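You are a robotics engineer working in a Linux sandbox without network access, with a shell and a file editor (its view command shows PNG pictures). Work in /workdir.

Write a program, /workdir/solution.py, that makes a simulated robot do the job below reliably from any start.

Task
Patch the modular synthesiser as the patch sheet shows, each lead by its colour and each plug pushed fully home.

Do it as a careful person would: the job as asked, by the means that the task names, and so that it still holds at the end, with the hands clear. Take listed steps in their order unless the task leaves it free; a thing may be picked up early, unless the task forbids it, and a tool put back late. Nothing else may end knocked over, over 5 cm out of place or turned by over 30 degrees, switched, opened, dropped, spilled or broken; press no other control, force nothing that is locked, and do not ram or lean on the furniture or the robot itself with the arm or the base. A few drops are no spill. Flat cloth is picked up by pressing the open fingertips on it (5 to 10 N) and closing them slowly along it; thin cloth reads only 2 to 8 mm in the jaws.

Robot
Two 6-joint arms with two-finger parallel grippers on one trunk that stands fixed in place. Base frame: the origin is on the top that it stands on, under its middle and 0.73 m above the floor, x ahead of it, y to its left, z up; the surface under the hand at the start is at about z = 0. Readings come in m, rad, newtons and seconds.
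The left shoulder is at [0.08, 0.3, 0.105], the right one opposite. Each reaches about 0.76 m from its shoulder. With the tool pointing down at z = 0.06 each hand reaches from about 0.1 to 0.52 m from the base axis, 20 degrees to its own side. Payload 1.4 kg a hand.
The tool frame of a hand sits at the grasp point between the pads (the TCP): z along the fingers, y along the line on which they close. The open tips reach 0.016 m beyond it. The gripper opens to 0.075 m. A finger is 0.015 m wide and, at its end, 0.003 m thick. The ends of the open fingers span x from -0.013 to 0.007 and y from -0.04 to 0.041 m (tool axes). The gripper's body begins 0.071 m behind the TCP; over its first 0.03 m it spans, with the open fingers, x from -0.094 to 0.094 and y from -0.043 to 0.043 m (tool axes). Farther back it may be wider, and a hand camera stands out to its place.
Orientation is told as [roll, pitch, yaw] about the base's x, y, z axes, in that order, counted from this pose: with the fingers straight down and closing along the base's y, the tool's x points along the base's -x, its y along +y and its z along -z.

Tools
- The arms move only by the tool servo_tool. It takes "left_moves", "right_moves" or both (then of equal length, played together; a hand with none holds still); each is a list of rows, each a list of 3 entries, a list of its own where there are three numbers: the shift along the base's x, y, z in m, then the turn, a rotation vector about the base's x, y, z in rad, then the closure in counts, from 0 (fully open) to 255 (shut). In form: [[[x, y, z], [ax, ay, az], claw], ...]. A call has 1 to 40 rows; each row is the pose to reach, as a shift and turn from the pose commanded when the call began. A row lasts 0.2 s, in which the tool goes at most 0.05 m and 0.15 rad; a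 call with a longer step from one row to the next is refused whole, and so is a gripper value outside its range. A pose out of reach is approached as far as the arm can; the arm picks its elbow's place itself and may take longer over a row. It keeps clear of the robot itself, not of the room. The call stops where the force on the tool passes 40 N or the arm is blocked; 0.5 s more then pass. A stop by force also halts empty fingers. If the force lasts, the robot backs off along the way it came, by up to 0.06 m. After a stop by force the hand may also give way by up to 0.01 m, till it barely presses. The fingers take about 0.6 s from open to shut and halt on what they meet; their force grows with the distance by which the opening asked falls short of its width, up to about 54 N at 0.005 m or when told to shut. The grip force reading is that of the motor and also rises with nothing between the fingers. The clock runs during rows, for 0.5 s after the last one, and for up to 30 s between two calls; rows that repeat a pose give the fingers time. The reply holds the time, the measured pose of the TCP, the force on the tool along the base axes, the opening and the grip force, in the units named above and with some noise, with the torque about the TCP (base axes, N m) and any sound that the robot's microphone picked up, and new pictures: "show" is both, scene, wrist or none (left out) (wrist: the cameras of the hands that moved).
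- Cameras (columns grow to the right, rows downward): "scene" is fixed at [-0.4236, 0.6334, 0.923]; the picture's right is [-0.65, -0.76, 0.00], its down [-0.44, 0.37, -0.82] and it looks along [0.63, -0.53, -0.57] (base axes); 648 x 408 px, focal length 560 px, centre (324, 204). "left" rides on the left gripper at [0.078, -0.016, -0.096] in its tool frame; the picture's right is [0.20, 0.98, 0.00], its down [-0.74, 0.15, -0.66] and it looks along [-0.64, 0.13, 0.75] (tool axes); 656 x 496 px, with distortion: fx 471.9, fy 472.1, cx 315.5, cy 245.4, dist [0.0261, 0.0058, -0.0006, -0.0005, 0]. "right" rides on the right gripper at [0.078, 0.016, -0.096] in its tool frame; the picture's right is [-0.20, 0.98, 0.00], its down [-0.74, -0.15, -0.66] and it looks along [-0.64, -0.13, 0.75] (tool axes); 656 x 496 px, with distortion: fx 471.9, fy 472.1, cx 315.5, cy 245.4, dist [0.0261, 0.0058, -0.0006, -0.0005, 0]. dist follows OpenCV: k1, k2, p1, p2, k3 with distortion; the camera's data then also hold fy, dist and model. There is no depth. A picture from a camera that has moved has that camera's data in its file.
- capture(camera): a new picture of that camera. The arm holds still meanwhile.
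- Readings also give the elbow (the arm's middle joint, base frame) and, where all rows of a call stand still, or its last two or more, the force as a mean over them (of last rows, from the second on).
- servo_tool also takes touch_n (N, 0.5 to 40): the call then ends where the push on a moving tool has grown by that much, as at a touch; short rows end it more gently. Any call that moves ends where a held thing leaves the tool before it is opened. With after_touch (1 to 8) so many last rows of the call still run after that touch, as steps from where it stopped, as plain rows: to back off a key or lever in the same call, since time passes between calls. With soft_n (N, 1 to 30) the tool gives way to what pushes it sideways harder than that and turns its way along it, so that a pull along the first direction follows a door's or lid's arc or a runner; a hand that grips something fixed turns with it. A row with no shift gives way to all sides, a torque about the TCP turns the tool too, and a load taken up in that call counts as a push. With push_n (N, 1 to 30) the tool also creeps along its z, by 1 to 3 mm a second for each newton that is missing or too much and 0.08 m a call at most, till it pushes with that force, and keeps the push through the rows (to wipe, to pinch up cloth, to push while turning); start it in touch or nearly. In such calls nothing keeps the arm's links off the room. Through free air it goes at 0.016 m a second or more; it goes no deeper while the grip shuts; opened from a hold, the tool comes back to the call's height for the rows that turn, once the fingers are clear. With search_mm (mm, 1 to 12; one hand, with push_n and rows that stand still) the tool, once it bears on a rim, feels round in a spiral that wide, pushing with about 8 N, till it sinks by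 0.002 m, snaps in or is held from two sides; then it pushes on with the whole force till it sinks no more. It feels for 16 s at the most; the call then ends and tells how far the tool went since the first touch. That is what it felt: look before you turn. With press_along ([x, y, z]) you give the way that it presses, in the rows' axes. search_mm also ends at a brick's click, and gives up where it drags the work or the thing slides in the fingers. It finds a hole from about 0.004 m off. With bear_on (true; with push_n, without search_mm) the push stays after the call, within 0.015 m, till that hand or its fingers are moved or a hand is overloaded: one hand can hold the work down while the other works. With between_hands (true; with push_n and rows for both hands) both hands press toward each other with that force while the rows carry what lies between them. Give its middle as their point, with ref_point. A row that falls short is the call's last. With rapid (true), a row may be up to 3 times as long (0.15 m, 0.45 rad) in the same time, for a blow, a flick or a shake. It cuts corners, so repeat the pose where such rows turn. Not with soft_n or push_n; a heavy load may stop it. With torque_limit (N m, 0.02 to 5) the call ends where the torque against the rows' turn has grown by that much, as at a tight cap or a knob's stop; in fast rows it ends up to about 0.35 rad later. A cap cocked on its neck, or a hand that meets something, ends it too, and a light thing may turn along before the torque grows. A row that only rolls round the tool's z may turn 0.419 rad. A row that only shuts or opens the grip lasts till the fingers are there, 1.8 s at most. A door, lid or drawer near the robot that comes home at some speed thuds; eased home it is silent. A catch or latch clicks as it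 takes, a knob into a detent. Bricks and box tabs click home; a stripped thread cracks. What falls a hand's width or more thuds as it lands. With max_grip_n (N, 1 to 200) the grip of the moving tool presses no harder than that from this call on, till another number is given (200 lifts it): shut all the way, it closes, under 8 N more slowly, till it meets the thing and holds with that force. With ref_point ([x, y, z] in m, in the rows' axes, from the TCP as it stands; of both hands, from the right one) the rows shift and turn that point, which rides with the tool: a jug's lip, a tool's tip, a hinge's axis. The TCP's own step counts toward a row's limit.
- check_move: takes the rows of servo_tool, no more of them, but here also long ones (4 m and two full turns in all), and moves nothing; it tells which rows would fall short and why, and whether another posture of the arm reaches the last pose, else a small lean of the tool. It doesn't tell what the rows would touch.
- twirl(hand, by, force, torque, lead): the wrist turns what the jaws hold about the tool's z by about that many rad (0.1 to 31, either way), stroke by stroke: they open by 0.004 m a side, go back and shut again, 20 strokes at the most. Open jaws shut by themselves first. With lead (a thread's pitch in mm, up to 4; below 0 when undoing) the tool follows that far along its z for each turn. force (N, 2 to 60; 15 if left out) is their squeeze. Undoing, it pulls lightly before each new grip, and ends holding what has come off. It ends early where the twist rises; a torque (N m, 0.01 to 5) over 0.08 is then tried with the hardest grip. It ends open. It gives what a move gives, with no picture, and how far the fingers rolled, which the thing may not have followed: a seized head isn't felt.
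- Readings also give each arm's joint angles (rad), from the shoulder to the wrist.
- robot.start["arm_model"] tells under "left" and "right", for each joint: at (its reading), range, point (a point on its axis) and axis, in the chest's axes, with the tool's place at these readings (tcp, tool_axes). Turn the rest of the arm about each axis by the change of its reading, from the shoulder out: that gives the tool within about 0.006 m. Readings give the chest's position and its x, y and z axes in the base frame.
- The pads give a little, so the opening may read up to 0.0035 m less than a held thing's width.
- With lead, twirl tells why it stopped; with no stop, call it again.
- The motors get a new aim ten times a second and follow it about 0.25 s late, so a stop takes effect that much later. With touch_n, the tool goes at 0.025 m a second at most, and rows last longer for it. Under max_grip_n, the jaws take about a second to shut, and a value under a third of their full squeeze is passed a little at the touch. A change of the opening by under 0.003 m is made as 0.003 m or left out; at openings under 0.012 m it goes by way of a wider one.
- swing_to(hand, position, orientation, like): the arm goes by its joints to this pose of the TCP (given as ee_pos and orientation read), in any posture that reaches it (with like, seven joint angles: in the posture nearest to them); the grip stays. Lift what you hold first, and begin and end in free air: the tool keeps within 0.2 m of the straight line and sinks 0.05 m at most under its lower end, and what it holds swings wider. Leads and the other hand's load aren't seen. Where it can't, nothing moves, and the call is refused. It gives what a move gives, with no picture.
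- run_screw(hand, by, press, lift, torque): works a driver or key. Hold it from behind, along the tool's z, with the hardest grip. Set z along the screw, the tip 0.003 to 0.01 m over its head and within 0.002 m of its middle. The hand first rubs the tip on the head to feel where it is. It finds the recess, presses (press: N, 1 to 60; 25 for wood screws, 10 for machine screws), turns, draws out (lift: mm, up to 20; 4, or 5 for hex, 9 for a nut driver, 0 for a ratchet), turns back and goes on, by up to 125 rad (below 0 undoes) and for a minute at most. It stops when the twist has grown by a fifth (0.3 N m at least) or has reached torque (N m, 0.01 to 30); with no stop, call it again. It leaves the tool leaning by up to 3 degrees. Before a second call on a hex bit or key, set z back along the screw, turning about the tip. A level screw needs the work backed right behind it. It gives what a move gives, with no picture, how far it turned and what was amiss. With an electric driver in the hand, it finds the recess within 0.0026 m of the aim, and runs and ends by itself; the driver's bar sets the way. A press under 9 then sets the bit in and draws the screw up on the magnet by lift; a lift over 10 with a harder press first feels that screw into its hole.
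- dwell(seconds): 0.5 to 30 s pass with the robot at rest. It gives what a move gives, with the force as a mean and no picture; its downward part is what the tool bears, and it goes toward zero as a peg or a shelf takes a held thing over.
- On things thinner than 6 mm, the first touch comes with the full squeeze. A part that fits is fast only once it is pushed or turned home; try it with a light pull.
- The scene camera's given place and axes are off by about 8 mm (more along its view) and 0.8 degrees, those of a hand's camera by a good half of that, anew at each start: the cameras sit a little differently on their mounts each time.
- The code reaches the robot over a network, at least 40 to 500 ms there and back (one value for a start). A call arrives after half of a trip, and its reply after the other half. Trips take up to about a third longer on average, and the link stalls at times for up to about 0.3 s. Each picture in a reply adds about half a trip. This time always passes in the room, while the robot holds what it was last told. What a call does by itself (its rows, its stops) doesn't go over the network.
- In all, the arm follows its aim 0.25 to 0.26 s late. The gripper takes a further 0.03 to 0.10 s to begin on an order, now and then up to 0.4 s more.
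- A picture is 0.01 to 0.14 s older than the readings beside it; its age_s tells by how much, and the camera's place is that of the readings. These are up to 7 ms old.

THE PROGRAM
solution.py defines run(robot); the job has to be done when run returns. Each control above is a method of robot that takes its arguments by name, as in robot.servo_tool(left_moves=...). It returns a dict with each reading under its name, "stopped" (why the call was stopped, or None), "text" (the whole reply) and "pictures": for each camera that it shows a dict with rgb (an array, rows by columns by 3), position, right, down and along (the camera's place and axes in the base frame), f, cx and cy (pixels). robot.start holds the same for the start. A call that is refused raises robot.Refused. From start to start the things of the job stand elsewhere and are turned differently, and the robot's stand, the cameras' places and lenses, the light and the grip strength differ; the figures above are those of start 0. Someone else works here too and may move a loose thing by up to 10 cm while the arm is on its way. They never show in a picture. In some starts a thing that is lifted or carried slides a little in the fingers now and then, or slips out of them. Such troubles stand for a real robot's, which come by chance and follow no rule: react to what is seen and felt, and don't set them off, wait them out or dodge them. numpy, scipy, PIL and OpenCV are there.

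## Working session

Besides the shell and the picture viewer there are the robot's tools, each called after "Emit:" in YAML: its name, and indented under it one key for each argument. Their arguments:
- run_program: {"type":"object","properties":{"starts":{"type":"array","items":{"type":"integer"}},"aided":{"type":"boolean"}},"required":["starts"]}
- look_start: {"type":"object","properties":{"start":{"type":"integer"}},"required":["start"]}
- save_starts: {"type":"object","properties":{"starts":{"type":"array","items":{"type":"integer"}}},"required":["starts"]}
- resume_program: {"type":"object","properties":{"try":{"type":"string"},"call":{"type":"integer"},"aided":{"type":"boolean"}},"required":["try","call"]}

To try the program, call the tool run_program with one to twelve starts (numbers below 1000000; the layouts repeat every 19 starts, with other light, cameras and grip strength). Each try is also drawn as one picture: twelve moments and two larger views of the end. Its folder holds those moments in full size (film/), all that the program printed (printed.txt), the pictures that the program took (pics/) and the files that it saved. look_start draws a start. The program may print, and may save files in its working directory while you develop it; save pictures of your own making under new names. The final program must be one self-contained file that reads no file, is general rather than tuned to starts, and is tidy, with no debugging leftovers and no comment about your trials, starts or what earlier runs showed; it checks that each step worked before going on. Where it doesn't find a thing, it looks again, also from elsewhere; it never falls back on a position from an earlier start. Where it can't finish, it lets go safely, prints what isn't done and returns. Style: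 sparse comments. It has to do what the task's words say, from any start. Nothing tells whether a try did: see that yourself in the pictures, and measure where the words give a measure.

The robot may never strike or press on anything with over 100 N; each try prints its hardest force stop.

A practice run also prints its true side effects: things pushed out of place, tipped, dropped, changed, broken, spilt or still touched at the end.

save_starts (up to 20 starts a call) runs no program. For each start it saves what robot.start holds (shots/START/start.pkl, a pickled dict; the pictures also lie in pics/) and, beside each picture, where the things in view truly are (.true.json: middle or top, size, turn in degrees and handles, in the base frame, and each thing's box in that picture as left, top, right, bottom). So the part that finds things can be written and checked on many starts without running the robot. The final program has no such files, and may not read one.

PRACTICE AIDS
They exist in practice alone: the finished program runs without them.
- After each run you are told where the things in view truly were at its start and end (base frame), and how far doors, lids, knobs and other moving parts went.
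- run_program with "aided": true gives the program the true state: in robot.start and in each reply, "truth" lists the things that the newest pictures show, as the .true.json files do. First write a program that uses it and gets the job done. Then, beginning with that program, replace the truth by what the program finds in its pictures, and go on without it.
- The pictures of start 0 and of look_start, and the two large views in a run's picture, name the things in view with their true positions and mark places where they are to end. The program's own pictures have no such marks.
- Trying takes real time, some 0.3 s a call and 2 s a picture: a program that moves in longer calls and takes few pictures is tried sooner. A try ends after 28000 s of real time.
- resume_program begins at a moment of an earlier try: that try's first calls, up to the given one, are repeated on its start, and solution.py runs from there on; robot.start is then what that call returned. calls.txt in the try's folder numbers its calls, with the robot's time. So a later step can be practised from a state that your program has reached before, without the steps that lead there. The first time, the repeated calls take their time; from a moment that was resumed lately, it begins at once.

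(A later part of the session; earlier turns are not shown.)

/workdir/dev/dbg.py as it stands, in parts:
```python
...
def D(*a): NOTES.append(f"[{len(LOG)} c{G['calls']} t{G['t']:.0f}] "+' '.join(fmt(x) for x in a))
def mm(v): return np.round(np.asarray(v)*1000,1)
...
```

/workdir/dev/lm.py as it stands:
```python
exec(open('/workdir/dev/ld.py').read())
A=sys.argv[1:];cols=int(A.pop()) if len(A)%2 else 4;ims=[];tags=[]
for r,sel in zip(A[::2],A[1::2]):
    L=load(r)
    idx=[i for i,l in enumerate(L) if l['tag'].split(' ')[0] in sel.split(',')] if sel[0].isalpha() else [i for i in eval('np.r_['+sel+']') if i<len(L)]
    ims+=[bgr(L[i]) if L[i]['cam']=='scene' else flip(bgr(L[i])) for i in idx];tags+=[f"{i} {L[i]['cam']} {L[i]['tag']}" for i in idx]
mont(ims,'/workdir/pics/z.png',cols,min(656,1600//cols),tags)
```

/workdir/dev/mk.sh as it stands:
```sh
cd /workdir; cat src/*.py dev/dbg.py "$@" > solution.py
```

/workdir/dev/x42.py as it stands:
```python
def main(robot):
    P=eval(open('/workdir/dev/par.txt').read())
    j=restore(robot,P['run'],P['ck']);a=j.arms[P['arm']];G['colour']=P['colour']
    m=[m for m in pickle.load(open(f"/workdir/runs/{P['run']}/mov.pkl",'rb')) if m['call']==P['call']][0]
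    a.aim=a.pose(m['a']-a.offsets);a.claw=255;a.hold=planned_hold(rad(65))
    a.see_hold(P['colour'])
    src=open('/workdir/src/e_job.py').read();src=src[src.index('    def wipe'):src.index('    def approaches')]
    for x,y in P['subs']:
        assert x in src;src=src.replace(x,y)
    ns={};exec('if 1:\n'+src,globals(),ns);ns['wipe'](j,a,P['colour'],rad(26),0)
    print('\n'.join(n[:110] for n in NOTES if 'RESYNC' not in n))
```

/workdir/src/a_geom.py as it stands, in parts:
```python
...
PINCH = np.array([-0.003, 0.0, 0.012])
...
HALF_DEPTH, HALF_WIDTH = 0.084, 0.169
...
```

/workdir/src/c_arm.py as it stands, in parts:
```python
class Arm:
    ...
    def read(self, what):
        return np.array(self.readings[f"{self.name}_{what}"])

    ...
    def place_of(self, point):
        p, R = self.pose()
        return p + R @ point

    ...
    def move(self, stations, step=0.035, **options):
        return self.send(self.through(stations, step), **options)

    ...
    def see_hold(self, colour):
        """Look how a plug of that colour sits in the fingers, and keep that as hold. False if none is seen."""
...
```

```bash
cd /workdir && cat src/a_geom.py src/c_arm.py
```

```text
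"""Patch a modular synthesiser as its patch sheet shows."""
from collections import Counter
from itertools import product, takewhile

import cv2
import numpy as np
from scipy.optimize import least_squares
from scipy.spatial.transform import Rotation

rad = np.radians
norm = np.linalg.norm
UP = np.array([0.0, 0.0, 1.0])
TOOL_DOWN = np.diag([-1.0, 1.0, -1.0])
JOINTS = [0, 1, 3, 4, 5, 6]
MAX_OPENING, IDLE_OPENING, PICK_OPENINGS = 0.075, 0.013, (0.028, 0.022, 0.034)
STIFFNESS = np.array([80.0, 80.0, 80.0, 10.0, 10.0, 10.0])
FRICTION = rad([0.2, 0.5, 0.5, 0.25, 0.4, 0.2])
USUAL_OFFSETS, OFFSET_SPREAD = rad([0, 1.4, -0.6, 2.3, 0, 0]), rad([1.3, 0.8, 0.8, 1.5, 2, 2])

# In the tool's frame: a fingertip, where a plug is pinched, and a finger's sections (z, thickness, least x).
TIP = np.array([0.005, 0.0015, 0.016])
PINCH = np.array([-0.003, 0.0, 0.012])
FINGER = np.array([[0.016, 0.002, -0.005], [-0.015, 0.0075, -0.022], [-0.036, 0.016, -0.045], [-0.056, 0.024, -0.088]])

# The panel's frame: x toward the knobs, y to the left, origin in the middle of its face.
COLUMN, ROW, PANEL_Z = 0.052, 0.037, 0.052
SOCKETS = [(c, r) for c in range(6) for r in range(3) if (c, r) not in ((0, 2), (2, 2))]
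JACKS = np.array([[0.024 - r * ROW, (2.5 - c) * COLUMN, 0.0] for c, r in SOCKETS])
HALF_DEPTH, HALF_WIDTH = 0.084, 0.169
SHEET_SCALE, SHEET_LEAN = 1.067, rad(30)

# A plug, measured from the middle of its body toward its pin: body, tail and cable, as (place, radius) of their rims.
BODY_R, PIN_END, HOME_Z = 0.0058, 0.0268, 0.012
PLUG = np.array([[(0.0128, BODY_R), (-0.0146, BODY_R)],
                 [(-0.012, 0.0045), (-0.023, 0.0028)],
                 [(-0.021, 0.002), (-0.045, 0.002)]])

# Slants (degrees) at which a plug may be taken, with their costs, and where its middle lies once it is swung in.
SLANTS = {22: 0.3, 32: 0.0, 46: 0.3, 60: 0.4, 68: 0.7, 76: 1.2, 84: 2.0, 92: 5.0, 105: 9.0, 120: 9.5,
          -60: 9.5, -75: 9.0, -90: 8.5, -105: 9.0, -120: 9.5}
WIPED = np.array([-0.003, 0.0, 0.02])

# Poses over the panel from which each hand is calibrated: x, y toward its side, z, azimuth, lean and claw.
SURVEY = ((-0.09, 0.07, 0.11, -20, 12, 255), (-0.02, 0.05, 0.07, 40, 25, 0), (-0.03, 0.07, 0.06, -10, 10, 0),
          (-0.03, -0.04, 0.06, -40, 25, 0), (-0.03, 0.1, 0.09, -80, 5, 0))

# Places round the panel at which a hand looks for a plug: x and y toward its side.
SEARCH = (0.03, 0.3), (0.18, 0.3), (-0.1, 0.25), (0, 0.1), (0.32, 0.32), (-0.14, 0.05), (0.1, 0.42), (0, -0.1)

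# Hue from, hue to (degrees) and least saturation.
COLOURS = {"red": (-15, 10, 0.45), "orange": (13, 28.5, 0.63), "yellow": (42, 60, 0.58),
           "green": (90, 160, 0.28), "blue": (200, 235, 0.38), "purple": (245, 300, 0.28)}


def unit(v):
    return np.asarray(v, float) / max(norm(v), 1e-12)


def rot(v):
    return cv2.Rodrigues(np.asarray(v, float))[0]


def rotvec(R):
    return Rotation.from_matrix(R).as_rotvec()


def yawed(angle):
    return rot([0.0, 0.0, angle])


def heading(v):
    return np.arctan2(v[1], v[0])


def level(v):
    return np.array([v[0], v[1], 0.0])


def direction(azimuth, rise=0.0):
    return np.array([np.cos(azimuth) * np.cos(rise), np.sin(azimuth) * np.cos(rise), np.sin(rise)])


def wrapped(angle):
    return (angle + np.pi) % (2 * np.pi) - np.pi


def angle_between(a, b):
    return np.arccos(np.clip(unit(a) @ unit(b), -1, 1))


def turn_onto(a, b):
    return rot(unit(np.cross(a, b)) * angle_between(a, b))


def facing(azimuth, lean=0.0):
    """Tool axes with the camera looking toward the azimuth and the fingers leaning that way."""
    return yawed(azimuth) @ rot([0.0, -lean, 0.0]) @ TOOL_DOWN


def holding(axis, slant, roll=0.0):
    """Tool axes that hold a plug with this axis from above, its pin slanting toward the camera by that much."""
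    down = rot(axis * roll) @ unit(axis * axis[2] - UP) * np.sign(slant)
    x, z = axis * np.sin(slant) - down * np.cos(slant), axis * np.cos(slant) + down * np.sin(slant)
    return np.c_[x, np.cross(z, x), z]


def planned_hold(slant):
    """Where a plug is to sit in the fingers (see in_hand): near its tail, so that it stays there when swung in."""
    return np.r_[PINCH + 0.008 * abs(np.sin(slant)) * np.array([np.sin(slant), 0, np.cos(slant)]), slant, 0]


def claw_for(opening):
    return int(round(255 * (1 - opening / MAX_OPENING)))


class Chain:
    """An arm's kinematics."""

    def __init__(self, model, chest):
        self.home = np.array(model["at"])[JOINTS]
        self.low, self.high = np.array(model["range"])[JOINTS].T
        self.low[2], self.high[3] = self.low[2] + rad(26), self.high[3] - rad(4)
        self.points = np.array(model["point"])[JOINTS] + chest
        self.axes = np.array([unit(a) for a in np.array(model["axis"])[JOINTS]])
        self.tcp = np.array(model["tcp"]) + chest
        self.tool = Rotation.from_matrix(np.array(model["tool_axes"]).T).as_matrix()

    def forward(self, q):
        """The tool's place and axes, and each joint's point and axis."""
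        R, t = np.eye(3), np.zeros(3)
        points, axes = np.empty((6, 3)), np.empty((6, 3))
        for i, (point, axis) in enumerate(zip(self.points, self.axes)):
            points[i], axes[i] = R @ point + t, R @ axis
            R = R @ rot(axis * (q[i] - self.home[i]))
            t = points[i] - R @ point
        return R @ self.tcp + t, R @ self.tool, points, axes

    def inverse(self, p, R, q=None, shift=0.0, margin=0.0, weight=0.2):
        """Joint angles nearest to the pose, and by how much they miss it."""
        q = (self.home if q is None else q).copy()
        low, high, miss = self.low + shift + margin, self.high + shift - margin, np.inf
        for _ in range(60):
            at, axes_at, points, axes = self.forward(q)
            error = np.r_[p - at, weight * rotvec(R @ axes_at.T)]
            before, miss = miss, norm(error)
            if miss < 2e-5 or abs(before - miss) < 2e-3 * miss:
                break
            J = np.vstack([np.cross(axes, at - points).T, weight * axes.T])
            for _ in range(3):
                step = np.linalg.solve(J.T @ J + 1e-4 * np.eye(6), J.T @ error)
                stuck = (q <= low) & (step < 0) | (q >= high) & (step > 0)
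                if not stuck.any():
                    break
                J[:, stuck] = 0
            q = np.clip(q + step * 0.5 / max(abs(step).max(), 0.5), low, high)
        return q, miss


class Arm:
    """One arm. Poses are true ones: the readings corrected by the joint offsets found at the start."""

    def __init__(self, robot, name, readings):
        self.robot, self.name, self.readings = robot, name, readings
        self.side = 1 if name == "left" else -1
        self.chain = Chain(readings["arm_model"][name], np.array(readings["chest position"]))
        self.base = level(self.chain.points[0])
        self.shoulder = self.base + readings["chest position"][2] * UP
        self.offsets = USUAL_OFFSETS
        self.drag = np.zeros(6)
        self.gains = np.ones(3)
        self.claw = 0
        self.events = Counter()
        self.hold = planned_hold(np.pi / 2)
        picture = readings["pictures"][name]
        p, R = self.aim = self.read_pose()
        axes = np.c_[picture["right"], picture["down"], picture["along"]]
        self.eye, self.eye_axes = R.T @ (picture["position"] - p), Rotation.from_matrix(R.T @ axes).as_matrix()

    def read(self, what):
        return np.array(self.readings[f"{self.name}_{what}"])

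    def read_pose(self):
        return self.read("ee_pos"), Rotation.from_euler("xyz", self.read("orientation")).as_matrix() @ TOOL_DOWN

    def read_joints(self):
        q = self.read("joint angles")[JOINTS]
        at, axes_at, points, axes = self.chain.forward(q)
        p, R = self.read_pose()
        J = np.vstack([np.cross(axes, at - points).T, 0.2 * axes.T])
        return q + np.linalg.solve(J.T @ J + 1e-3 * np.eye(6), J.T @ np.r_[p - at, 0.2 * rotvec(R @ axes_at.T)])

    def joints(self):
        return self.read_joints() + self.offsets

    def aimed_joints(self):
        return self.chain.inverse(*self.aim, self.read_joints())[0] + self.offsets

    def pose(self, q=None):
        return self.chain.forward(self.joints() if q is None else q)[:2]

    def place_of(self, point):
        p, R = self.pose()
        return p + R @ point

    def nearest(self, p, R, near=None, margin=0.02, weight=0.2):
        return self.chain.inverse(np.asarray(p, float), R, near, self.offsets, margin, weight)

    def seed(self, p, R):
        outward = heading(p - self.base)
        q = self.chain.home.copy()
        q[[0, 5]] = np.sign(self.chain.axes[[0, 5], 2]) * [outward, wrapped(heading(R[:, 1]) - np.pi / 2 - outward)]
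        return q

    def posture(self, p, R):
        return self.nearest(p, R, self.seed(p, R))[0]

    def solve(self, p, R, margin=0.04):
        near = self.seed(p, R)
        if abs(near[5]) > 2.7:
            return None
        q, miss = self.nearest(p, R, near, margin)
        return q if miss < 5e-4 else None

    def within_limits(self, q):
        return (q - self.offsets > self.chain.low).all() and (q - self.offsets < self.chain.high).all()

    def note(self, reply):
        self.readings.update(reply)
        self.events.update(word for word in ("snap", "pop") if word in str(reply.get("heard")))
        self.events["lean"] += "leant" in reply["text"]
        return reply

    def steps(self, poses):
        aims = [self.aim]
        for p, R in poses:
            p0, R0 = aims[-1]
            turn = rotvec(R @ R0.T)
            count = int(max(norm(p - p0) / 0.048, norm(turn) / 0.145)) + 1
            aims += [(p0 + (p - p0) * k / count, rot(turn * k / count) @ R0) for k in range(1, count + 1)]
        return aims

    def send(self, path, claw=None, **options):
        """Aim at these joint angles in turn. False if the arm was stopped, or met something and has backed off."""
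        self.claw = self.claw if claw is None else int(claw)
        aims = self.steps(self.pose(np.clip(q - self.offsets, self.chain.low, self.chain.high)) for q in path)
        for first in range(0, len(aims) - 1, 40):
            rows = aims[first:first + 41]
            if "leant" in self.play(rows[1:], **options)["text"]:
                at, axes = self.read_pose()
                reached = np.argmin([norm(p - at) + 0.1 * norm(R - axes) for p, R in rows])
                self.play(self.steps(rows[max(reached - 5, 0):reached + 1][::-1])[1:41])
            if self.aim is not rows[-1]:
                return False
        return True

    def play(self, rows, **options):
        p0, R0 = self.aim
        moves = [[(p - p0).tolist(), rotvec(R @ R0.T).tolist(), self.claw] for p, R in rows]
        reply = self.note(self.robot.servo_tool(**{f"{self.name}_moves": moves}, **options))
        if self.read_joints()[2] < rad(50):
            # A nearly straight arm takes longer to come to rest.
            self.note(self.robot.dwell(seconds=1.5))
        self.aim, force = rows[-1], self.read("contact_force")
        if reply["stopped"] or "out of reach" in reply["text"] or self.lag() > 0.04 + norm(force) / 120:
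            D('RESYNC',mm(self.lag()),force) #DBG
            relaxed = reply["stopped"] or norm(force) < 8
            self.aim = self.read_pose() if relaxed else self.pose(self.pushing(self.read_joints(), -force, PINCH))
        return reply

    def lag(self):
        return norm(self.aim[0] - self.read("ee_pos"))

    def trim(self):
        """At rest in free air: draw the remembered aim, which drifts, toward where the arm is."""
        (aim, aimed), (p, R) = self.aim, self.read_pose()
        shift, turn = p - aim, rotvec(R @ aimed.T)
        share = 0.8 if norm(shift) > 0.009 and norm(self.read("contact_force")) < 5 else 0.2
        self.aim, self.drag = (aim + share * shift, rot(share * turn) @ aimed), np.zeros(6)

    def between(self, q0, q1, step=0.035):
        poses = [self.pose(q0 + (q1 - q0) * k / 4) for k in range(5)]
        steps = [max(norm(a[0] - b[0]) / step, norm(rotvec(a[1] @ b[1].T)) / 0.13) for a, b in zip(poses, poses[1:])]
        count = int(max(4 * max(steps), abs(q1 - q0)[:3].max() / 0.13)) + 1
        return [q0 + (q1 - q0) * k / count for k in range(1, count + 1)]

    def through(self, stations, step=0.035):
        stations = [self.aimed_joints(), *stations]
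        return [q for a, b in zip(stations, stations[1:]) for q in self.between(a, b, step)]

    def move(self, stations, step=0.035, **options):
        return self.send(self.through(stations, step), **options)

    def shifted(self, q, shift, weight=0.2):
        p, R = self.pose(q)
        return self.nearest(p + shift, R, q, 0.01, weight)[0]

    def nudge(self, shift, step=0.008):
        return self.move([self.shifted(self.aimed_joints(), shift)], step)

    def bring(self, point, target, R, step=0.012):
        return self.move([self.nearest(target - R @ point, R, self.aimed_joints(), 0.01, 0.05)[0]], step)

    def creep(self, shift):
        """A small move, each joint being aimed beyond its goal by as much as friction will hold it back."""
        q = self.joints()
        goal = self.shifted(q, shift)
        lead = self.drag + FRICTION * np.clip((goal - q) / rad(0.1), -1, 1)
        self.send([q + lead, *self.between(q + lead, goal + lead, 0.004)])
        return goal - self.joints()

    def adjust(self, shift):
        """Creep through free air, and learn from what is left over."""
        self.drag = np.clip(self.drag + 0.6 * self.creep(shift), -3 * FRICTION, 3 * FRICTION)

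    def pushing(self, q, force, point):
        """The aim that makes the soft joints, standing at q, bear with this force on a point of the tool."""
        p, R, points, axes = self.chain.forward(q)
        return q + np.cross(axes, p + R @ point - points) @ force / STIFFNESS

    def grip(self, claw, force=200, sink=0.0):
        q = self.aimed_joints()
        return self.send([self.shifted(q, -sink * UP) if sink else q] * 3, claw, max_grip_n=force)

    def finger_sections(self, opening):
        return np.array([[[[x, way * (opening / 2 + y), z]
                           for x, y in ((0.0065, 0), (0.0065, thick), (rear, 0.8 * thick), (rear, 0))]
                          for z, thick, rear in FINGER] for way in (1, -1)])

    def view(self, picture):
        p, R = self.pose()
        sections = self.finger_sections(self.read("opening"))
        solids = [finger[k:k + 2].reshape(-1, 3) for finger in sections for k in range(len(FINGER) - 1)]
        solids.append(np.array([[x, y, z] for x in (0.008, -0.094) for y in (-0.05, 0.05) for z in (-0.056, -0.09)]))
        return View(picture, p + R @ self.eye, R @ self.eye_axes, self.gains, [solid @ R.T + p for solid in solids])

    def look(self):
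        return self.view(self.note(self.robot.capture(camera=self.name))["pictures"][self.name])

    def spheres(self, q, opening):
        """Middles and radii of spheres that cover the hand and the arm, with some room to spare."""
        p, R, points, axes = self.chain.forward(q)
        sections = self.finger_sections(opening)
        shares = np.linspace(0, 1, 5)[:, None, None, None, None]
        fingers = (sections[:, :-1] * (1 - shares) + sections[:, 1:] * shares).reshape(-1, 3)
        plate = [[x, y, -0.075] for x in (0.004, -0.044, -0.09) for y in (-0.04, 0.04)]
        hand = np.vstack([fingers, plate, [self.eye, [0.03, 0, -0.11], [-0.044, 0, -0.115], [-0.044, 0, -0.165]]])
        links = [points[4], points[4] - 0.03 * axes[4],
                 *np.linspace(points[3], points[2], 5), *np.linspace(points[2], self.base, 5)]
        radii = np.r_[0.001 + 0.09 * (0.016 - fingers[:, 2]), [0.012] * 6, 0.022, 0.015, 0.04, 0.04, [0.048] * 12]
        return np.vstack([hand @ R.T + p, links]), radii

    def find_eye(self, views):
        """Correct the camera's place on the hand by where it sees the open fingertips."""
        view = views[0]
        brightest = np.max([other.grey for other in views], axis=0)
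        tips = np.array([TIP * [1, way, 1] + [0, way * self.read("opening") / 2, 0] for way in (1, -1)])
        seen = [find_fingertip(brightest, uv) for uv in view.lens((tips - self.eye) @ self.eye_axes)]
        if any(uv is None for uv in seen):
            return False

        def residuals(x):
            uv = view.lens((tips - self.eye - x[:3]) @ self.eye_axes @ rot(x[3:]))
            return np.r_[(uv - seen).ravel() / 0.3, x[:3] / 0.01, x[3:] / 0.005]

        x = least_squares(residuals, np.zeros(6)).x
        self.eye, self.eye_axes = self.eye + x[:3], self.eye_axes @ rot(x[3:])
        return True

    def holds_something(self):
        return self.claw == 255 and self.read("opening") > 0.002

    def holds_plug(self):
        return self.claw == 255 and 0.0083 < self.read("opening") < 0.0128

    def see_hold(self, colour):
        """Look how a plug of that colour sits in the fingers, and keep that as hold. False if none is seen."""
        view, (p, R) = self.look(), self.pose()
        image = np.dstack([np.sqrt(view.smooth), cv2.blur(view.mask(colour, 0.04).astype(np.float32), (3, 3))])
        fits = [fit_hold(view, image, p, R, slant) for slant in rad(np.arange(26, 100, 14))]
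        score, hold = max(fits, key=lambda fit: fit[0] - 4 * max(abs(fit[1][3] - self.hold[3]), 0.2))
        centre, axis = in_hand(hold)
        body_and_pin = centre + np.outer([0, 0.004, 0.008, 0.02, 0.023], axis)
        coloured = sample(image[..., 3], view.pixels(p + body_and_pin @ R.T))
        if hold[3] < rad(50):
            # Foreshortened, the plug looks flatter than it is.
            hold[3] -= rad(3)
            hold[:3] += PIN_END * (axis - in_hand(hold)[1])
        D('hold',mm(hold[:3]),deg(hold[3:]),round(score,1),coloured.round(1),self.read('opening'),true_slant(self,colour)) #DBG
        if score < 23 or coloured[:3].max() < 0.5 or coloured[3:].min() > 0.5 or not self.holds_plug():
            return False
        self.hold = hold
        return True
```

```bash
cd /workdir && cat src/d_scene.py
```

```text
class Panel:
    """The synthesiser's place, and a map of the print on its face by which a hand's camera finds its own place."""

    CELL = 0.0005

    def __init__(self):
        self.p, self.R = np.array([0.28, 0.0, PANEL_Z]), np.eye(3)
        x, y = np.mgrid[-0.082:0.05:self.CELL, -0.154:0.154:self.CELL]
        self.cells = np.dstack([x, y, 0 * x])
        self.forget()

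    def forget(self):
        self.sightings = []
        self.print = np.ones(self.cells.shape[:2], np.float32)
        self.sharpness = np.zeros_like(self.print)

    def at(self, x, y, z=0.0):
        return self.p + self.R @ [x, y, z]

    def local(self, points):
        return (points - self.p) @ self.R

    def beside(self, points):
        return box_distance(self.local(points)[..., :2], 0, np.array([HALF_DEPTH, HALF_WIDTH]))

    def jack(self, index):
        return self.at(*JACKS[index])

    def place(self, p, R):
        self.p, self.R = level(p) + PANEL_Z * UP, yawed(heading(R[:, 0]))

    def sight(self, arm, view):
        """Look for the jacks in a view, and note them if there is no doubt which is which."""
        uv = panel_rings(view)
        matches = grid_matches(view, uv, PANEL_Z * UP, np.eye(3))
        best = [match for match in matches if len(match[0]) == len(matches[0][0])]
        if not best:
            return False
        jacks, seen, p, R = min(best, key=lambda match: norm(match[2] - self.p))
        if not self.sightings:
            self.place(p, R)
        expected = any(sighting[0] is arm for sighting in self.sightings) and norm(p - self.p) < 0.02
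        if not (len(jacks) >= 10 and len(best) == 1 or len(jacks) >= 6 and expected):
            return False
        self.sightings.append((arm, arm.read_joints(), view.lens, JACKS[jacks], uv[seen]))
        flat, _, sharpness = self.flatten(view, p, R)
        better = sharpness > self.sharpness
        self.print[better], self.sharpness[better] = flat[better], sharpness[better]
        return True

    def white_balance(self, view):
        points = self.cells[::8, ::8].reshape(-1, 3) @ self.R.T + self.p
        white = np.median(sample(view.smooth, view.pixels(points[view.sees(points)])), axis=0)
        return np.clip(white.mean() / white, 0.8, 1.25)

    def calibrate(self, arms):
        """Find the arms' joint offsets together with the panel's place. Tells whether all sightings fit."""
        def residuals(x):
            errors = []
            for arm, q, lens, jacks, uv in self.sightings:
                p, R = arm.pose(q + (x[:6] if arm is arms[0] else x[6:12]))
                points = jacks @ yawed(x[14]).T + [x[12], x[13], PANEL_Z]
                errors.append((lens(((points - p) @ R - arm.eye) @ arm.eye_axes) - uv).ravel() / 4)
            return np.r_[np.concatenate(errors), (x[:12] - np.tile(USUAL_OFFSETS, 2)) / np.tile(OFFSET_SPREAD, 2)]

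        guess = np.r_[arms[0].offsets, arms[1].offsets, self.p[:2], heading(self.R[:, 0])]
        x = least_squares(residuals, guess, loss="soft_l1").x
        arms[0].offsets, arms[1].offsets = x[:6], x[6:12]
        self.place(x[12:14], yawed(x[14]))
        D('calib',4*abs(residuals(x)[:-12]).max(),4*abs(residuals(x)[:-12]).mean()) #DBG
        return abs(residuals(x)).max() < 8

    def flatten(self, view, p, R, cells=None):
        """The face as seen from above: its brightness, each cell's pixel, and pixels per mm (0 where it is hidden)."""
        points = (self.cells if cells is None else cells) @ R.T + p
        uv = np.clip(view.pixels(points), -99, 9999).astype(np.float32)
        coloured = (view.hsv[..., 1] > 0.3) & (view.smooth.max(2) - view.smooth.min(2) > 22)
        free = 1 - cv2.dilate(view.hand | coloured.astype(np.uint8), disc(5))
        seen = (cv2.remap(free, uv, None, cv2.INTER_NEAREST) > 0) & (view.depth(points) > 0.03)
        grey = cv2.remap(view.grey, uv, None, cv2.INTER_LINEAR, borderMode=cv2.BORDER_REPLICATE)
        ground = cv2.blur(cv2.dilate(grey * seen, np.ones((31, 31), np.uint8)), (15, 15))
        flat = np.where(seen, np.minimum(grey / np.maximum(0.9 * ground, 1), 1), 1).astype(np.float32)
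        return flat, uv, seen * 0.001 * view.f * abs((view.p - p) @ R[:, 2]) / ((points - view.p) ** 2).sum(2)

    def search(self, view):
        """The rough place and axes, far round the last ones, at which the print fits this view best."""
        def ink(flat, seen):
            coarse, seen = (cv2.resize(image.astype(np.float32), None, fx=0.25, fy=0.25, interpolation=cv2.INTER_AREA)
                            for image in (flat, seen))
            detail = cv2.GaussianBlur(coarse, (0, 0), 0.8) - cv2.GaussianBlur(coarse, (0, 0), 4)
            return np.clip(detail, -0.25, 0.25) * seen

        reach = 0.14
        x, y = np.mgrid[-0.082 - reach:0.05 + reach:self.CELL, -0.154 - reach:0.154 + reach:self.CELL]
        flat, _, sharpness = self.flatten(view, self.p, self.R, np.dstack([x, y, 0 * x]))
        seen, printed = ink(flat, sharpness > 0.4), ink(self.print, self.sharpness > 0)
        middle = (0.154 + reach) / (4 * self.CELL), (0.082 + reach) / (4 * self.CELL)
        fits = []
        for turn in np.arange(-36, 37, 1.5):
            turned = cv2.warpAffine(seen, cv2.getRotationMatrix2D(middle, -turn, 1), seen.shape[::-1])
            _, peak, _, (column, row) = cv2.minMaxLoc(cv2.matchTemplate(turned, printed, cv2.TM_CCORR))
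            fits.append((peak, turn, 4 * self.CELL * row - reach, 4 * self.CELL * column - reach))
        _, turn, x, y = max(fits)
        self.dbg=sorted(fits)[::-1] #DBG
        R = self.R @ yawed(rad(turn))
        return self.p + R @ [x, y, 0], R

    def track(self, view, origin, axes):
        """The panel's place and axes as this view has them, from a close guess; or None."""
        corners = cv2.goodFeaturesToTrack(self.print, 400, 0.03, 9, blockSize=9).reshape(-1, 2).astype(int)

        def pose_of(x):
            turn = rot(x[3:])
            return view.p + turn @ (origin - view.p) + x[:3], turn @ axes

        x, half = np.zeros(6), 14
        for reach, scale in ((30, 3.0), (8, 1.0), (3, 0.5)):
            flat, uv, sharpness = self.flatten(view, *pose_of(x))
            pad = half + reach
            flat = np.pad(flat, pad, constant_values=1)
            printed = np.where(sharpness > 0, self.print, np.float32(1)) if reach < 10 else self.print
            printed = np.pad(printed, half, constant_values=1)
            usable = cv2.blur((sharpness > 0.45).astype(np.float32), (2 * half, 2 * half)) > 0.8
            points, pixels = [], []
            for column, row in corners[usable[corners[:, 1], corners[:, 0]]]:
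                score = cv2.matchTemplate(flat[row:row + 2 * pad + 1, column:column + 2 * pad + 1],
                                          printed[row:row + 2 * half + 1, column:column + 2 * half + 1],
                                          cv2.TM_CCOEFF_NORMED)
                _, peak, _, (j, i) = cv2.minMaxLoc(score)
                if 0.65 < peak < 1 and 0 < min(i, j) and max(i, j) < 2 * reach:
                    fine = [(c - a) / (2 * (2 * b - a - c) + 1e-9)
                            for a, b, c in (score[i, j - 1:j + 2], score[i - 1:i + 2, j])]
                    points.append(self.cells[row, column])
                    pixels.append(sample(uv, np.array([column + j - reach, row + i - reach]) + fine))
            if len(points) < 6:
                return None

            def errors(y):
                p, R = pose_of(y)
                return view.pixels(np.array(points) @ R.T + p) - pixels

            for width in (6 * scale, scale):
                x = least_squares(lambda y: np.r_[errors(y).ravel() / width, y[:3] / 0.006, y[3:] / 0.02], x,
                                  loss="cauchy", x_scale=[1, 1, 1, 8, 8, 8]).x
            good = norm(errors(x), axis=1) < 3 * scale
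        return pose_of(x) if good.sum() >= max(6, 0.4 * usable[corners[:, 1], corners[:, 0]].sum()) else None

    def displacement(self, p, R):
        return norm((JACKS @ (R - self.R).T + p - self.p)[:, :2], axis=1).max()

    def confirm(self, view):
        """The place and axes that this view gives the panel, if it is where it was."""
        found = self.track(view, self.p, self.R)
        return found if found and self.displacement(*found) < 0.01 else None


def box_distance(points, middle, half):
    beyond = abs(points - middle) - half
    return norm(np.maximum(beyond, 0), axis=-1) + np.minimum(beyond.max(-1), 0)


def trunk_distance(points):
    return np.hypot(np.maximum(points[:, 0] + 0.15 * points[:, 2], 0), points[:, 1]) - 0.05


class Room:
    """What the arms have to keep clear of, and ways through it."""

    def __init__(self, arms):
        self.arms = arms
        self.panel = Panel()
        self.sheet = None
        self.board = self.panel.p, self.panel.R
        self.table = None
        self.seated = {}

    def sheet_pose(self):
        """The place and axes of the drawing on the patch sheet."""
        if self.sheet is None:
            return self.panel.at(0.22, 0, 0.1), self.panel.R @ rot([0, SHEET_LEAN - np.pi / 2, 0])
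        return self.sheet

    def find_table(self, views):
        """Fit a rectangle to the wood beside the sheet: the middle of its rear edge, its axes and its half width."""
        middle = level(self.sheet_pose()[0])
        x, y = np.mgrid[-0.15:0.25:0.003, -0.6:0.6:0.003]
        points = np.dstack([x, y, 0 * x])
        seen = np.array([view.sees(points + middle) for view in views]) & (abs(y) > 0.22)
        saturation = np.array([sample(view.hsv[..., 1], view.pixels(points + middle)) for view in views])
        votes = np.sign((seen * np.sign(saturation - 0.55 * np.percentile(saturation[seen], 80))).sum(0)).ravel()
        bins, fits = (np.arange(-0.2, 0.3, 0.003), np.arange(0, 0.6, 0.003)), []
        for yaw in rad(np.arange(-20, 20, 0.5)):
            ahead, aside, _ = (points.reshape(-1, 3) @ yawed(yaw)).T
            sums = np.array([np.histogram2d(ahead, side * aside, bins, weights=votes)[0].cumsum(0).cumsum(1)
                             for side in (1, -1)])
            rear = sums.max(2).sum(0).argmax()
            fits.append((sums[:, rear].max(1).sum(), yaw, bins[0][rear + 1], *bins[1][sums[:, rear].argmax(1) + 1]))
        _, yaw, rear, left, right = max(fits)
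        D('table',deg(yaw),mm([rear,left,right])) #DBG
        if 0.06 < rear < 0.2 and 0.4 < min(left, right) and max(left, right) < 0.55:
            self.table = middle + yawed(yaw) @ [rear, (left - right) / 2, 0], yawed(yaw), (left + right) / 2

    def distance(self, points):
        local = self.panel.local(points)
        p, R = self.sheet_pose()
        page = (points - p) @ R
        behind = (points - p) @ unit(level(R[:, 0]))
        posts = [((0.063, (2.5 - column) * COLUMN, 0), (0.009, 0.009, 0.016)) for column in range(6)]
        posts += [(JACKS[jack], half) for jack in self.seated for half in ((0.006, 0.006, 0.04), (0.002, 0.002, 0.06))]
        middles, halves = np.array(posts + [((0, 0, -0.03), (HALF_DEPTH, HALF_WIDTH, 0.03))]).swapaxes(0, 1)
        rear, axes, half = self.table or (p + 0.1 * unit(level(R[:, 0])), yawed(heading(R[:, 0])), 0.46)
        table = (points - rear) @ axes
        margin = 0.005 * min(sum(arm.events["lean"] for arm in self.arms), 3)
        case = box_distance(local[:, None], middles, halves).min(1)
        board = box_distance((points - self.board[0]) @ self.board[1], -PANEL_Z * UP,
                             [HALF_DEPTH + 0.02, HALF_WIDTH + 0.02, 0.008])
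        stand = np.max([page[:, 2], abs(page[:, 1]) - 0.205, points[:, 2] - 0.26, behind - 0.11], axis=0) - 0.012
        edges = np.minimum(-table[:, 0] - 0.005, np.maximum(half - abs(table[:, 1]), 0.25 - points[:, 0]))
        return np.min([points[:, 2], trunk_distance(points), case, board, stand - margin, edges - margin], axis=0)

    def other(self, arm):
        return self.arms[arm is self.arms[0]]

    def clearance(self, arm, q, opening=0.012, lift=0.0):
        middles, radii = arm.spheres(q, opening)
        middles += lift * UP
        other = self.other(arm)
        others, sizes = (part[-22:] for part in other.spheres(other.read("joint angles")[JOINTS] + other.offsets, 0))
        apart = norm(middles[-22:, None] - others, axis=2) - radii[-22:, None] - sizes
        shoulder = norm(middles[:-10] - arm.shoulder, axis=1) - radii[:-10]
        return min((self.distance(middles[:-2]) - radii[:-2]).min(), apart.min() - 0.035, shoulder.min() - 0.077)

    def raised(self, arm, q, height):
        return arm.shifted(q, max(height - arm.pose(q)[0][2], 0) * UP, weight=0.02)

    def travel(self, arm, goal, height=0.0, claw=None, step=0.035):
        """Go to these joint angles by a clear way, crossing over at that height or higher."""
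        start, best = arm.aimed_joints(), None
        opening = max(arm.read("opening"), 0 if claw is None else MAX_OPENING * (1 - claw / 255))
        needed = min(0.008, self.clearance(arm, start, opening), self.clearance(arm, goal, opening)) - 0.001
        for top, inward in ((0, 0), (0.1, 0), (0.16, 0), (0.16, 0.06), (0.22, 0), (0.2, 0.12), (0.3, 0), (0.3, 0.15)):
            stations = [self.raised(arm, q, max(top, height)) for q in (start, goal)]
            middle = self.raised(arm, np.mean(stations, axis=0), max(top, height))
            if inward:
                middle = arm.shifted(middle, inward * unit(level(arm.base - arm.pose(middle)[0])), weight=0.02)
            way = [q for q in (stations[0], middle, stations[1]) if min(norm(q - start), norm(q - goal)) > 0.02]
            path = arm.through(way + [goal], step)
            room = min(self.clearance(arm, q, opening) for q in path)
            if best is None or room > best[0]:
                best = room, path
            if room >= needed:
                break
        if best[0] < needed - 0.012 or not arm.send(best[1], claw):
            D('TRAVEL FAILED',best[0],needed) #DBG
            return False
        arm.trim()
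        return True

    def viewpoint(self, arm, target, distance, azimuth, slope):
        """Joint angles from which the camera sees the target, at best toward that azimuth and that far off plumb."""
        def cost(option):
            turn, lean, zoom, aside = option
            tilt = lean + 25 - np.degrees(slope)
            return (turn / 50) ** 2 + (tilt / 22) ** 2 + 6 * np.log(zoom) ** 2 + 20 * abs(aside)

        target = level(target) + max(target[2], PANEL_Z * (self.panel.beside(target) < 0)) * UP
        options = product(range(-135, 136, 15), range(-20, 71, 10), (0.8, 1, 1.25, 1.55), (0, -0.4, 0.4))
        for turn, lean, zoom, aside in sorted(options, key=cost):
            R = facing(azimuth + rad(turn), rad(lean))
            eye = target - zoom * distance * (R @ unit(arm.eye_axes @ [aside, -0.28, 1]))
            p = eye - R @ arm.eye
            lowest = 0.06 if self.panel.beside(p) > 0.05 else 0.17 if self.seated else 0.11
            if p[2] < lowest or norm(level(p - arm.base)) < 0.13:
                continue
            if self.distance(np.linspace(eye, target, 12)[:-2]).min() < 0:
                continue
            q = arm.solve(p, R)
            if q is not None and self.clearance(arm, q, IDLE_OPENING) > 0.015:
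                return q
        return None

    def look_at(self, arm, target, distance, azimuth, slope=rad(30)):
        q = self.viewpoint(arm, target, distance, azimuth, slope)
        claw = None if arm.holds_something() else claw_for(IDLE_OPENING)
        if q is None or not self.travel(arm, q, self.crossing_height(arm, q), claw):
            return None
        return arm.look()

    def crossing_height(self, arm, goal):
        """How high the tool has to stay on its way there, for the leads on the panel."""
        way = np.linspace(arm.pose()[0], arm.pose(goal)[0], 8)
        near = self.panel.beside(way).min() < 0.04
        return 0.0 if norm(way[0] - way[-1]) < 0.03 else 0.06 if not near else 0.18 if self.seated else 0.11

    def park(self, arm):
        y = arm.side * max(0.37, arm.side * self.panel.p[1] + 0.37)
        q = arm.nearest([0.24, y, 0.28], facing(0, rad(28)), margin=0.06)[0]
        for _ in range(3):
            if abs(q - arm.joints()).max() < 0.1 or self.travel(arm, q, self.crossing_height(arm, q)):
                return
            arm.move([arm.shifted(arm.joints(), [0, 0.04 * arm.side, 0.02], weight=0.02)], 0.015)
```

```bash
cd /workdir && cat dev/dbg.py && cat dev/ed.py && cat dev/t78.py && cat > dev/par.txt <<'E'
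dict(run='041_start113',ck=655,call=667,arm=1,colour='blue',subs=[('arm.move(path[2:], 0.005)','arm.move(path[2:], 0.0025)')])
E
sh dev/mk.sh dev/x42.py
```

```text
import pickle, sys, glob, time, traceback
np.set_printoptions(precision=4,suppress=True,linewidth=200)
LOG=[];MOV=[];NOTES=[];G=dict(calls=0,pics=0,job=None,t=0)
class Counting:
    def __init__(s,r): s.r=r; s.start=r.start; s.Refused=r.Refused
    def __getattr__(s,n):
        f=getattr(s.r,n)
        def g(*a,**k):
            r=f(*a,**k);G['calls']+=1;G['pics']+=len(r.get('pictures') or {});G['t']=r.get('t',G['t'])
            odd=[l for l in r['text'].split('\n') if l and not l.startswith(('left_','right_','chest','head ','t:','left j','right j','stops so','hardest press'))]
            ss=[l for l in r['text'].split('\n') if l.startswith('hardest press')]
            if ss and ss!=G.get('ss'): G['ss']=ss;odd+=ss
            if n!='capture' and (odd or r['stopped']): D('said',r['stopped'] or '',[o[:150] for o in odd if not r['stopped'] or r['stopped'] not in o])
            return r
        return g
def fmt(x):
    if isinstance(x,(float,np.floating)): return f'{x:.4g}'
    return str(x)
def D(*a): NOTES.append(f"[{len(LOG)} c{G['calls']} t{G['t']:.0f}] "+' '.join(fmt(x) for x in a))
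def mm(v): return np.round(np.asarray(v)*1000,1)
def deg(v): return np.round(np.degrees(v),1)
_look=Arm.look
def look(self,tag=None):
    v=_look(self);f=sys._getframe(1)
    while f.f_code.co_name in('look_at',): f=f.f_back
    rd={k:x for k,x in self.readings.items() if k not in('pictures','text')}
    pic=self.readings['pictures'][self.name]
    rd['pictures']={self.name:{k:x for k,x in pic.items() if k!='rgb'}}
    LOG.append(dict(tag=tag or f.f_code.co_name,cam=self.name,vp=v.p,vR=v.R,gains=self.gains,pose=self.pose(),k=G['pics']-1,call=G['calls'],**rd))
    return v
Arm.look=look
def scene(robot,tag=''):
    r=robot.capture(camera='scene'); LOG.append(dict(tag=tag,cam='scene',k=G['pics']-1,call=G['calls'],**r))
_send=Arm.send
def send(self,path,claw=None,**o):
    path=list(path)
    q0=self.joints();a0=self.aimed_joints();r=_send(self,path,claw,**o)
    MOV.append(dict(arm=self.name,q0=q0,a0=a0,a=self.aimed_joints(),rows=len(path),opt=o,n=len(LOG),call=G['calls'],q=self.joints(),F=self.read('contact_force'),ok=r,by=sys._getframe(1+(sys._getframe(1).f_code.co_name=='move')).f_code.co_name,by2=sys._getframe(2+(sys._getframe(1).f_code.co_name=='move')).f_code.co_name));return r
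Arm.send=send
def state(a,tag=''):
    p,R=a.pose(); D(tag,f"p={mm(p)} z={R[:,2].round(2)} F={a.read('contact_force')} open={a.read('opening')} gf={a.read('gripper_force')}")
def truth(a,c,both=False):
    for t in a.readings.get('truth') or []:
        if t['name']==c+' patch plug' and (both or norm(np.array(t['centre'])-a.pose()[0])<0.05): D('      true',t['centre'],t['yaw'],t['tilt'],t['foot_top_z'])
def true_slant(a,c):
    p,R=a.pose();T=[t for t in a.readings.get('truth') or [] if t['name']==c+' patch plug' and norm(t['centre']-p)<0.05]
    if not T: return ''
    t=min(T,key=lambda t:norm(t['centre']-p));al=np.arange(0,120.,0.5);tilt=np.degrees(np.arccos(-(R[2,0]*np.sin(rad(al))+R[2,2]*np.cos(rad(al)))));k=tilt.argmin()
    return f"true {al[k+abs(tilt[k:]-t['tilt']).argmin()]}"
def checkpoint(tag=''):
    G['colour']=tag
    j=G['job'];rb=j.arms[0].robot;rd=j.arms[0].readings;pics=rd['pictures']
    for a in j.arms:a.robot=None
    rd['pictures']={};si=j.panel.sightings;j.panel.sightings=[];ce=j.panel.cells;j.panel.cells=None
    pickle.dump(j,open(f"ck{G['calls']}.pkl",'wb'));D('CHECKPOINT',G['calls'],tag)
    for a in j.arms:a.robot=rb
    rd['pictures']=pics;j.panel.sightings=si;j.panel.cells=ce
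def restore(robot,run,call):
    class U(pickle.Unpickler):
        def find_class(s,m,n): return globals()[n] if n in('Job','Arm','Chain','Panel','Room') else super().find_class(m,n)
    j=U(open(glob.glob(f'/workdir/runs/{run}*/ck{call}.pkl')[0],'rb')).load()
    j.arms[0].readings.update(robot.start);j.panel.cells=Panel().cells
    for a in j.arms:a.robot=robot
    G['job']=j;G['calls']=call;return j
G.update(fails=0,maxfails=50,t0=time.time())
def failed(f):
    G['fails']+=f;D('FAIL' if f else 'OK','real',time.time()-G['t0'],'cpu',time.process_time())
    if G['fails']>=G['maxfails']: raise StopIteration
def dump():
    for l in LOG: l['total']=G['pics']
    pickle.dump(LOG,open('log.pkl','wb'));pickle.dump(MOV,open('mov.pkl','wb'));open('notes.txt','w').write('\n'.join(NOTES)+'\n')
import types
_m=sys.modules['sol']=types.ModuleType('sol')
for _c in(Job,Arm,Chain,Panel,Room): _c.__module__='sol';setattr(_m,_c.__name__,_c)
_init=Job.__init__
def init(self,robot): G['job']=self;_init(self,robot)
Job.__init__=init
main=run
def run(robot):
    try: main(Counting(robot))
    except StopIteration: print("gave up",G["job"].room.seated)
    except Exception: D(traceback.format_exc());print(traceback.format_exc()[-900:])
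    finally: dump()
def sub(f,a,b):
    f='/workdir/src/'+{'a':'a_geom','b':'b_vision','c':'c_arm','d':'d_scene','e':'e_job'}[f]+'.py' if len(f)==1 else f
    s=open(f).read(); assert s.count(a)==1,(f,a,s.count(a)); open(f,'w').write(s.replace(a,b))
def swap(f,start,end,b):
    f='/workdir/src/'+{'a':'a_geom','b':'b_vision','c':'c_arm','d':'d_scene','e':'e_job'}[f]+'.py' if len(f)==1 else f
    s=open(f).read(); assert s.count(start)==1,(f,start,s.count(start)); i=s.index(start); j=s.index(end,i+1) if end else len(s); open(f,'w').write(s[:i]+b+s[j:])
import re,sys,glob,numpy as np,collections
C=collections.defaultdict(lambda:[0,0])
for f in sorted(sum((glob.glob(f'/workdir/runs/{p}*/notes.txt') for p in sys.argv[1:]),[])):
    if 'start100' in f: continue
    N=open(f).read().split('\n');snaps=collections.Counter();col=None
    for i,n in enumerate(N):
        m=re.search(r'CHECKPOINT \d+ (\w+)',n)
        if m: col=m[1]
        if 'snap' in n: snaps[col]+=1
        m=re.search(r'\] wipe \((\S+), array\(\[(.*?)\]\)\) (\S+) found \[',n)
        if m:
            w=[x for x in N[i+1:i+5] if 'wiped' in x]
            if not w: continue
            side='L' if float(re.search(r'wiped \[(.*?)\]',w[0])[1].split()[1])>0 else 'R'
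            d=any('left the tool' in x for x in N[i+1:i+4])
            for k in((col,side,min(snaps[col],1)),('x',side,m[1]),('nth',side,min(snaps[col],1))): C[k][0]+=d;C[k][1]+=1
print('  '.join(f'{k[0]}{k[1]}{k[2]}:{v[0]}/{v[1]}' for k,v in sorted(C.items(),key=str)))
```

Emit:
resume_program:
  try: "041_start113"
  call: 667
  aided: true

```text
start 113: the program ran to its end; ended at 1282 s after 8 calls; force stops 0; side effects: none; picture: runs/046_start113/film.png
truly, at the start (base frame, m): red patch lead middle [0.512, 0.414, 0.003]; yellow patch lead middle [0.657, -0.363, 0.003]; yellow patch plug middle [0.61, -0.278, 0.006], turned -154.0 degrees; yellow patch plug middle [0.648, -0.259, 0.006], turned -154.0 degrees; blue patch lead middle [0.515, -0.385, 0.003]; blue patch plug middle [0.517, -0.282, 0.006], turned 167.0 degrees; blue patch plug middle [0.558, -0.292, 0.006], turned 167.0 degrees; green patch lead middle [0.453, 0.395, 0.003]; green patch plug middle [0.429, 0.296, 0.006], turned 178.0 degrees; green patch plug middle [0.471, 0.294, 0.006], turned 178.0 degrees; orange patch lead middle [0.453, -0.345, 0.003]; orange patch plug middle [0.429, -0.245, 0.006], turned -178.0 degrees; orange patch plug middle [0.471, -0.244, 0.006], turned -178.0 degrees; purple patch lead middle [0.58, 0.408, 0.003]; cooler swing button middle [0.377, -0.619, 0.03], slid to -0.0 (shut 0.0, open 0.001); modular synthesiser middle [0.3, 0.027, 0.037], turned -94.0 degrees
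truly, at the end (base frame, m): red patch lead middle [0.364, 0.08, 0.094]; red patch plug middle [0.323, 0.053, 0.063], turned 98.0 degrees; yellow patch lead middle [0.353, 0.05, 0.091]; blue patch lead middle [0.388, -0.092, 0.049]; blue patch plug middle [0.345, -0.193, 0.008], turned 38.0 degrees; green patch lead middle [0.291, 0.0, 0.088]; orange patch lead middle [0.453, -0.345, 0.003]; orange patch plug middle [0.429, -0.245, 0.006], turned -178.0 degrees; orange patch plug middle [0.471, -0.244, 0.006], turned -178.0 degrees; purple patch lead middle [0.58, 0.408, 0.003]; purple patch plug middle [0.606, 0.309, 0.006], turned -154.0 degrees; purple patch plug middle [0.643, 0.328, 0.006], turned -154.0 degrees; modular synthesiser middle [0.299, 0.028, 0.037], turned -94.0 degrees; brown work board middle [0.299, 0.028, 0.004], turned -94.0 degrees; patch sheet middle [0.557, 0.02, 0.133], turned -88.0 degrees; cooler swing button middle [0.377, -0.619, 0.03], slid to -0.0 (shut 0.0, open 0.001)
truly, parts that move: cooler swing button slides from 0 (shut) to 1 (open) mm: -0 at the start, -0 to -0 on the way, -0 at the end; cooler cool button slides from 0 (shut) to 1 (open) mm: -0 at the start, -0 to -0 on the way, -0 at the end
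[1 c656 t0] hold [ 1.3 -0.6 18.2] [57.7  0.1] 38.9 [1. 1. 1. 0. 0.] 0.0107 true 60.5
[2 c658 t1268] wipe (0.045, array([ 5. , 12.7])) 26 found [-2.2  0.7 -2.5]
[2 c661 t1279] said stopped in row 26 (right hand): the held thing left the tool; the commanded pose is now th
[2 c661 t1279]    wiped [ 48.5 -13.   -3.2] 8.4 [-1.1 -0.2  1.1] 19.3 0.0
[3 c663 t1281] hold [-12.8   0.    3.3] [22.3 -1.3] 17.9 [0. 0. 0. 0. 0.] 0.0
```

```bash
cd /workdir && cat runs/045_start113/printed.txt | cut -c1-120; cat > dev/par.txt <<'E'
dict(run='041_start113',ck=655,call=667,arm=1,colour='blue',subs=[('arm.move(path[2:], 0.005)','''arm.move(path[2:4], 0.005);arm.see_hold(colour);D(mm((arm.place_of(PINCH)-found[0])@found[1]-[0,HALF_WIDTH*arm.side,0]),arm.read('contact_force'));arm.move(path[4:], 0.005)''')])
E
sh dev/mk.sh dev/x42.py
```

```text
[1 c656 t0] hold [ 1.3 -0.6 18.2] [57.7  0.1] 38.9 [1. 1. 1. 0. 0.] 0.0107 true 60.5
[2 c658 t1268] wipe (0.045, array([ 5. , 12.7])) 26 found [-2.2  0.7 -2.5]
 [ 0.3 -0.7 19.3] [51.5 -0.2] 32.6  0.0115 true 61.5 [-42.2  -9.8] 12.4 [-0.9  0. ]
 [ 1.3 -0.6 17.8] [67.2  0.5] 31.6  0.0115 true 61.5 [-39.6 -12.2] 12.6 [-3.  -0.9]
 [-4.  -1.3 23.3] [60.1  0.3] 30.4  0.0115 true 61.5 [-35.8 -12.2] 12.6 [-2.1 -1.5]
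 [-1.3 -0.1 10. ] [58.5  0.8] 27.2  0.0115 true 61.5 [-31.3 -11.8] 12.6 [-3.7 -0.7]
 [-5.7 -0.2  8.9] [55.2  0.9] 28  0.0115 true 62.0 [-26.9 -12.2] 12.8 [-2.8 -0.7]
 [-6.6 -0.2  8.2] [56.  1.] 28.9  0.0115 true 62.0 [-25.5 -12.2] 13.0 [-4.  -0.4]
 [-6.7 -0.1  6.8] [54.3  0.9] 29.1  0.0115 true 62.0 [-24.6 -11.8] 13.8 [-3.6 -1.3]
 [-8.2 -0.4  9.2] [55.   0.7] 29.5  0.0115 true 60.0 [-23.3 -10.7] 14.2 [-4.7 -0.6]
 [-9.9 -0.8 11.9] [53.1  0.8] 29.2  0.0116 true 54.5 [-20.7  -7.7] 14.3 [-3.1 -0.3]
 [-8.7 -0.7 10.5] [46.2  0.5] 29.9  0.0116 true 49.5 [-18.   -5.2] 14.5 [-3.3 -1.3]
 [-10.6  -0.8  12.6] [45.8  0.9] 29.4  0.0116 true 44.5 [-15.3  -3.3] 14.7 [-4.8 -1.6]
 [-11.6  -0.7  10.8] [44.6  0.6] 29.1  0.0116 true 40.0 [-12.6  -3.1] 12.9 [1.  0.8]
 [-13.1  -1.   11.1] [45.8 -0.2] 28.4  0.0116 true 33.0 [-9.7 -2.8] 10.1 [-0.4 -0.4]
 [-12.3  -0.6  10.1] [46.1  1. ] 27.5  0.0116 true 31.0 [-9.1 -3.1] 8.1 [-1.9 -0.2]
 [-13.3  -0.6  11.4] [50.7  1.2] 27.8  0.0116 true 29.0 [-8.6 -3.2] 6.2 [-1.2 -1.5]
[17 c690 t1304]    wiped [44.7 -8.6 -3.2] 6.2 [ 2.4 -1.2 -1.5] 4.8 0.0116
[18 c692 t1308] hold [-4.1 -0.8 22.3] [30.4 -0.2] 35 [1. 1. 1. 0. 0.] 0.0107 true 29.5
```

Emit:
resume_program:
  try: "041_start113"
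  call: 667
  aided: true

```text
start 113: the program ran to its end; ended at 1282 s after 10 calls; force stops 0; side effects: none; picture: runs/047_start113/film.png
truly, at the start (base frame, m): red patch lead middle [0.512, 0.414, 0.003]; yellow patch lead middle [0.657, -0.363, 0.003]; yellow patch plug middle [0.61, -0.278, 0.006], turned -154.0 degrees; yellow patch plug middle [0.648, -0.259, 0.006], turned -154.0 degrees; blue patch lead middle [0.515, -0.385, 0.003]; blue patch plug middle [0.517, -0.282, 0.006], turned 167.0 degrees; blue patch plug middle [0.558, -0.292, 0.006], turned 167.0 degrees; green patch lead middle [0.453, 0.395, 0.003]; green patch plug middle [0.429, 0.296, 0.006], turned 178.0 degrees; green patch plug middle [0.471, 0.294, 0.006], turned 178.0 degrees; orange patch lead middle [0.453, -0.345, 0.003]; orange patch plug middle [0.429, -0.245, 0.006], turned -178.0 degrees; orange patch plug middle [0.471, -0.244, 0.006], turned -178.0 degrees; purple patch lead middle [0.58, 0.408, 0.003]; cooler swing button middle [0.377, -0.619, 0.03], slid to -0.0 (shut 0.0, open 0.001); modular synthesiser middle [0.3, 0.027, 0.037], turned -94.0 degrees
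truly, at the end (base frame, m): red patch lead middle [0.364, 0.08, 0.094]; red patch plug middle [0.323, 0.053, 0.063], turned 98.0 degrees; yellow patch lead middle [0.353, 0.05, 0.092]; blue patch lead middle [0.389, -0.077, 0.051]; green patch lead middle [0.291, 0.0, 0.088]; orange patch lead middle [0.453, -0.345, 0.003]; orange patch plug middle [0.429, -0.245, 0.006], turned -178.0 degrees; orange patch plug middle [0.471, -0.244, 0.006], turned -178.0 degrees; purple patch lead middle [0.58, 0.408, 0.003]; purple patch plug middle [0.606, 0.309, 0.006], turned -154.0 degrees; purple patch plug middle [0.643, 0.328, 0.006], turned -154.0 degrees; modular synthesiser middle [0.299, 0.028, 0.037], turned -94.0 degrees; brown work board middle [0.299, 0.028, 0.004], turned -94.0 degrees; patch sheet middle [0.557, 0.02, 0.133], turned -88.0 degrees; cooler swing button middle [0.377, -0.619, 0.03], slid to -0.0 (shut 0.0, open 0.001); cooler cool button middle [0.348, -0.65, 0.03], slid to -0.0 (shut 0.0, open 0.001)
truly, parts that move: cooler swing button slides from 0 (shut) to 1 (open) mm: -0 at the start, -0 to -0 on the way, -0 at the end; cooler cool button slides from 0 (shut) to 1 (open) mm: -0 at the start, -0 to -0 on the way, -0 at the end
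[1 c656 t0] hold [ 1.3 -0.6 18.2] [57.7  0.1] 38.9 [1. 1. 1. 0. 0.] 0.0107 true 60.5
[2 c658 t1267] wipe (0.045, array([ 5. , 12.7])) 26 found [-2.2  0.7 -2.5]
[3 c662 t1276] hold [-10.5  -0.8  12.7] [45.3  0.7] 29.9 [1. 1. 1. 0. 0.] 0.0116 true 44.5
[3 c662 t1276] [ 42.9 -15.3  -2.5] [-3.4 -4.3 -0.4]
[3 c663 t1280] said stopped in row 4 (right hand): the held thing left the tool; the commanded pose is now the
[3 c663 t1280]    wiped [ 48.2 -13.   -4.2] 7 [ 0.6 -0.1  0.3] 19.6 0.0
[4 c665 t1282] hold [-15.5  -0.3   1.4] [38.3  0.7] 18 [0. 0. 0. 0. 0.] 0.0
```

```bash
cd /workdir && python3 dev/lm.py 045_start113 1,7,12,16 047_start113 2,3 3
```

```text
(no output)
```

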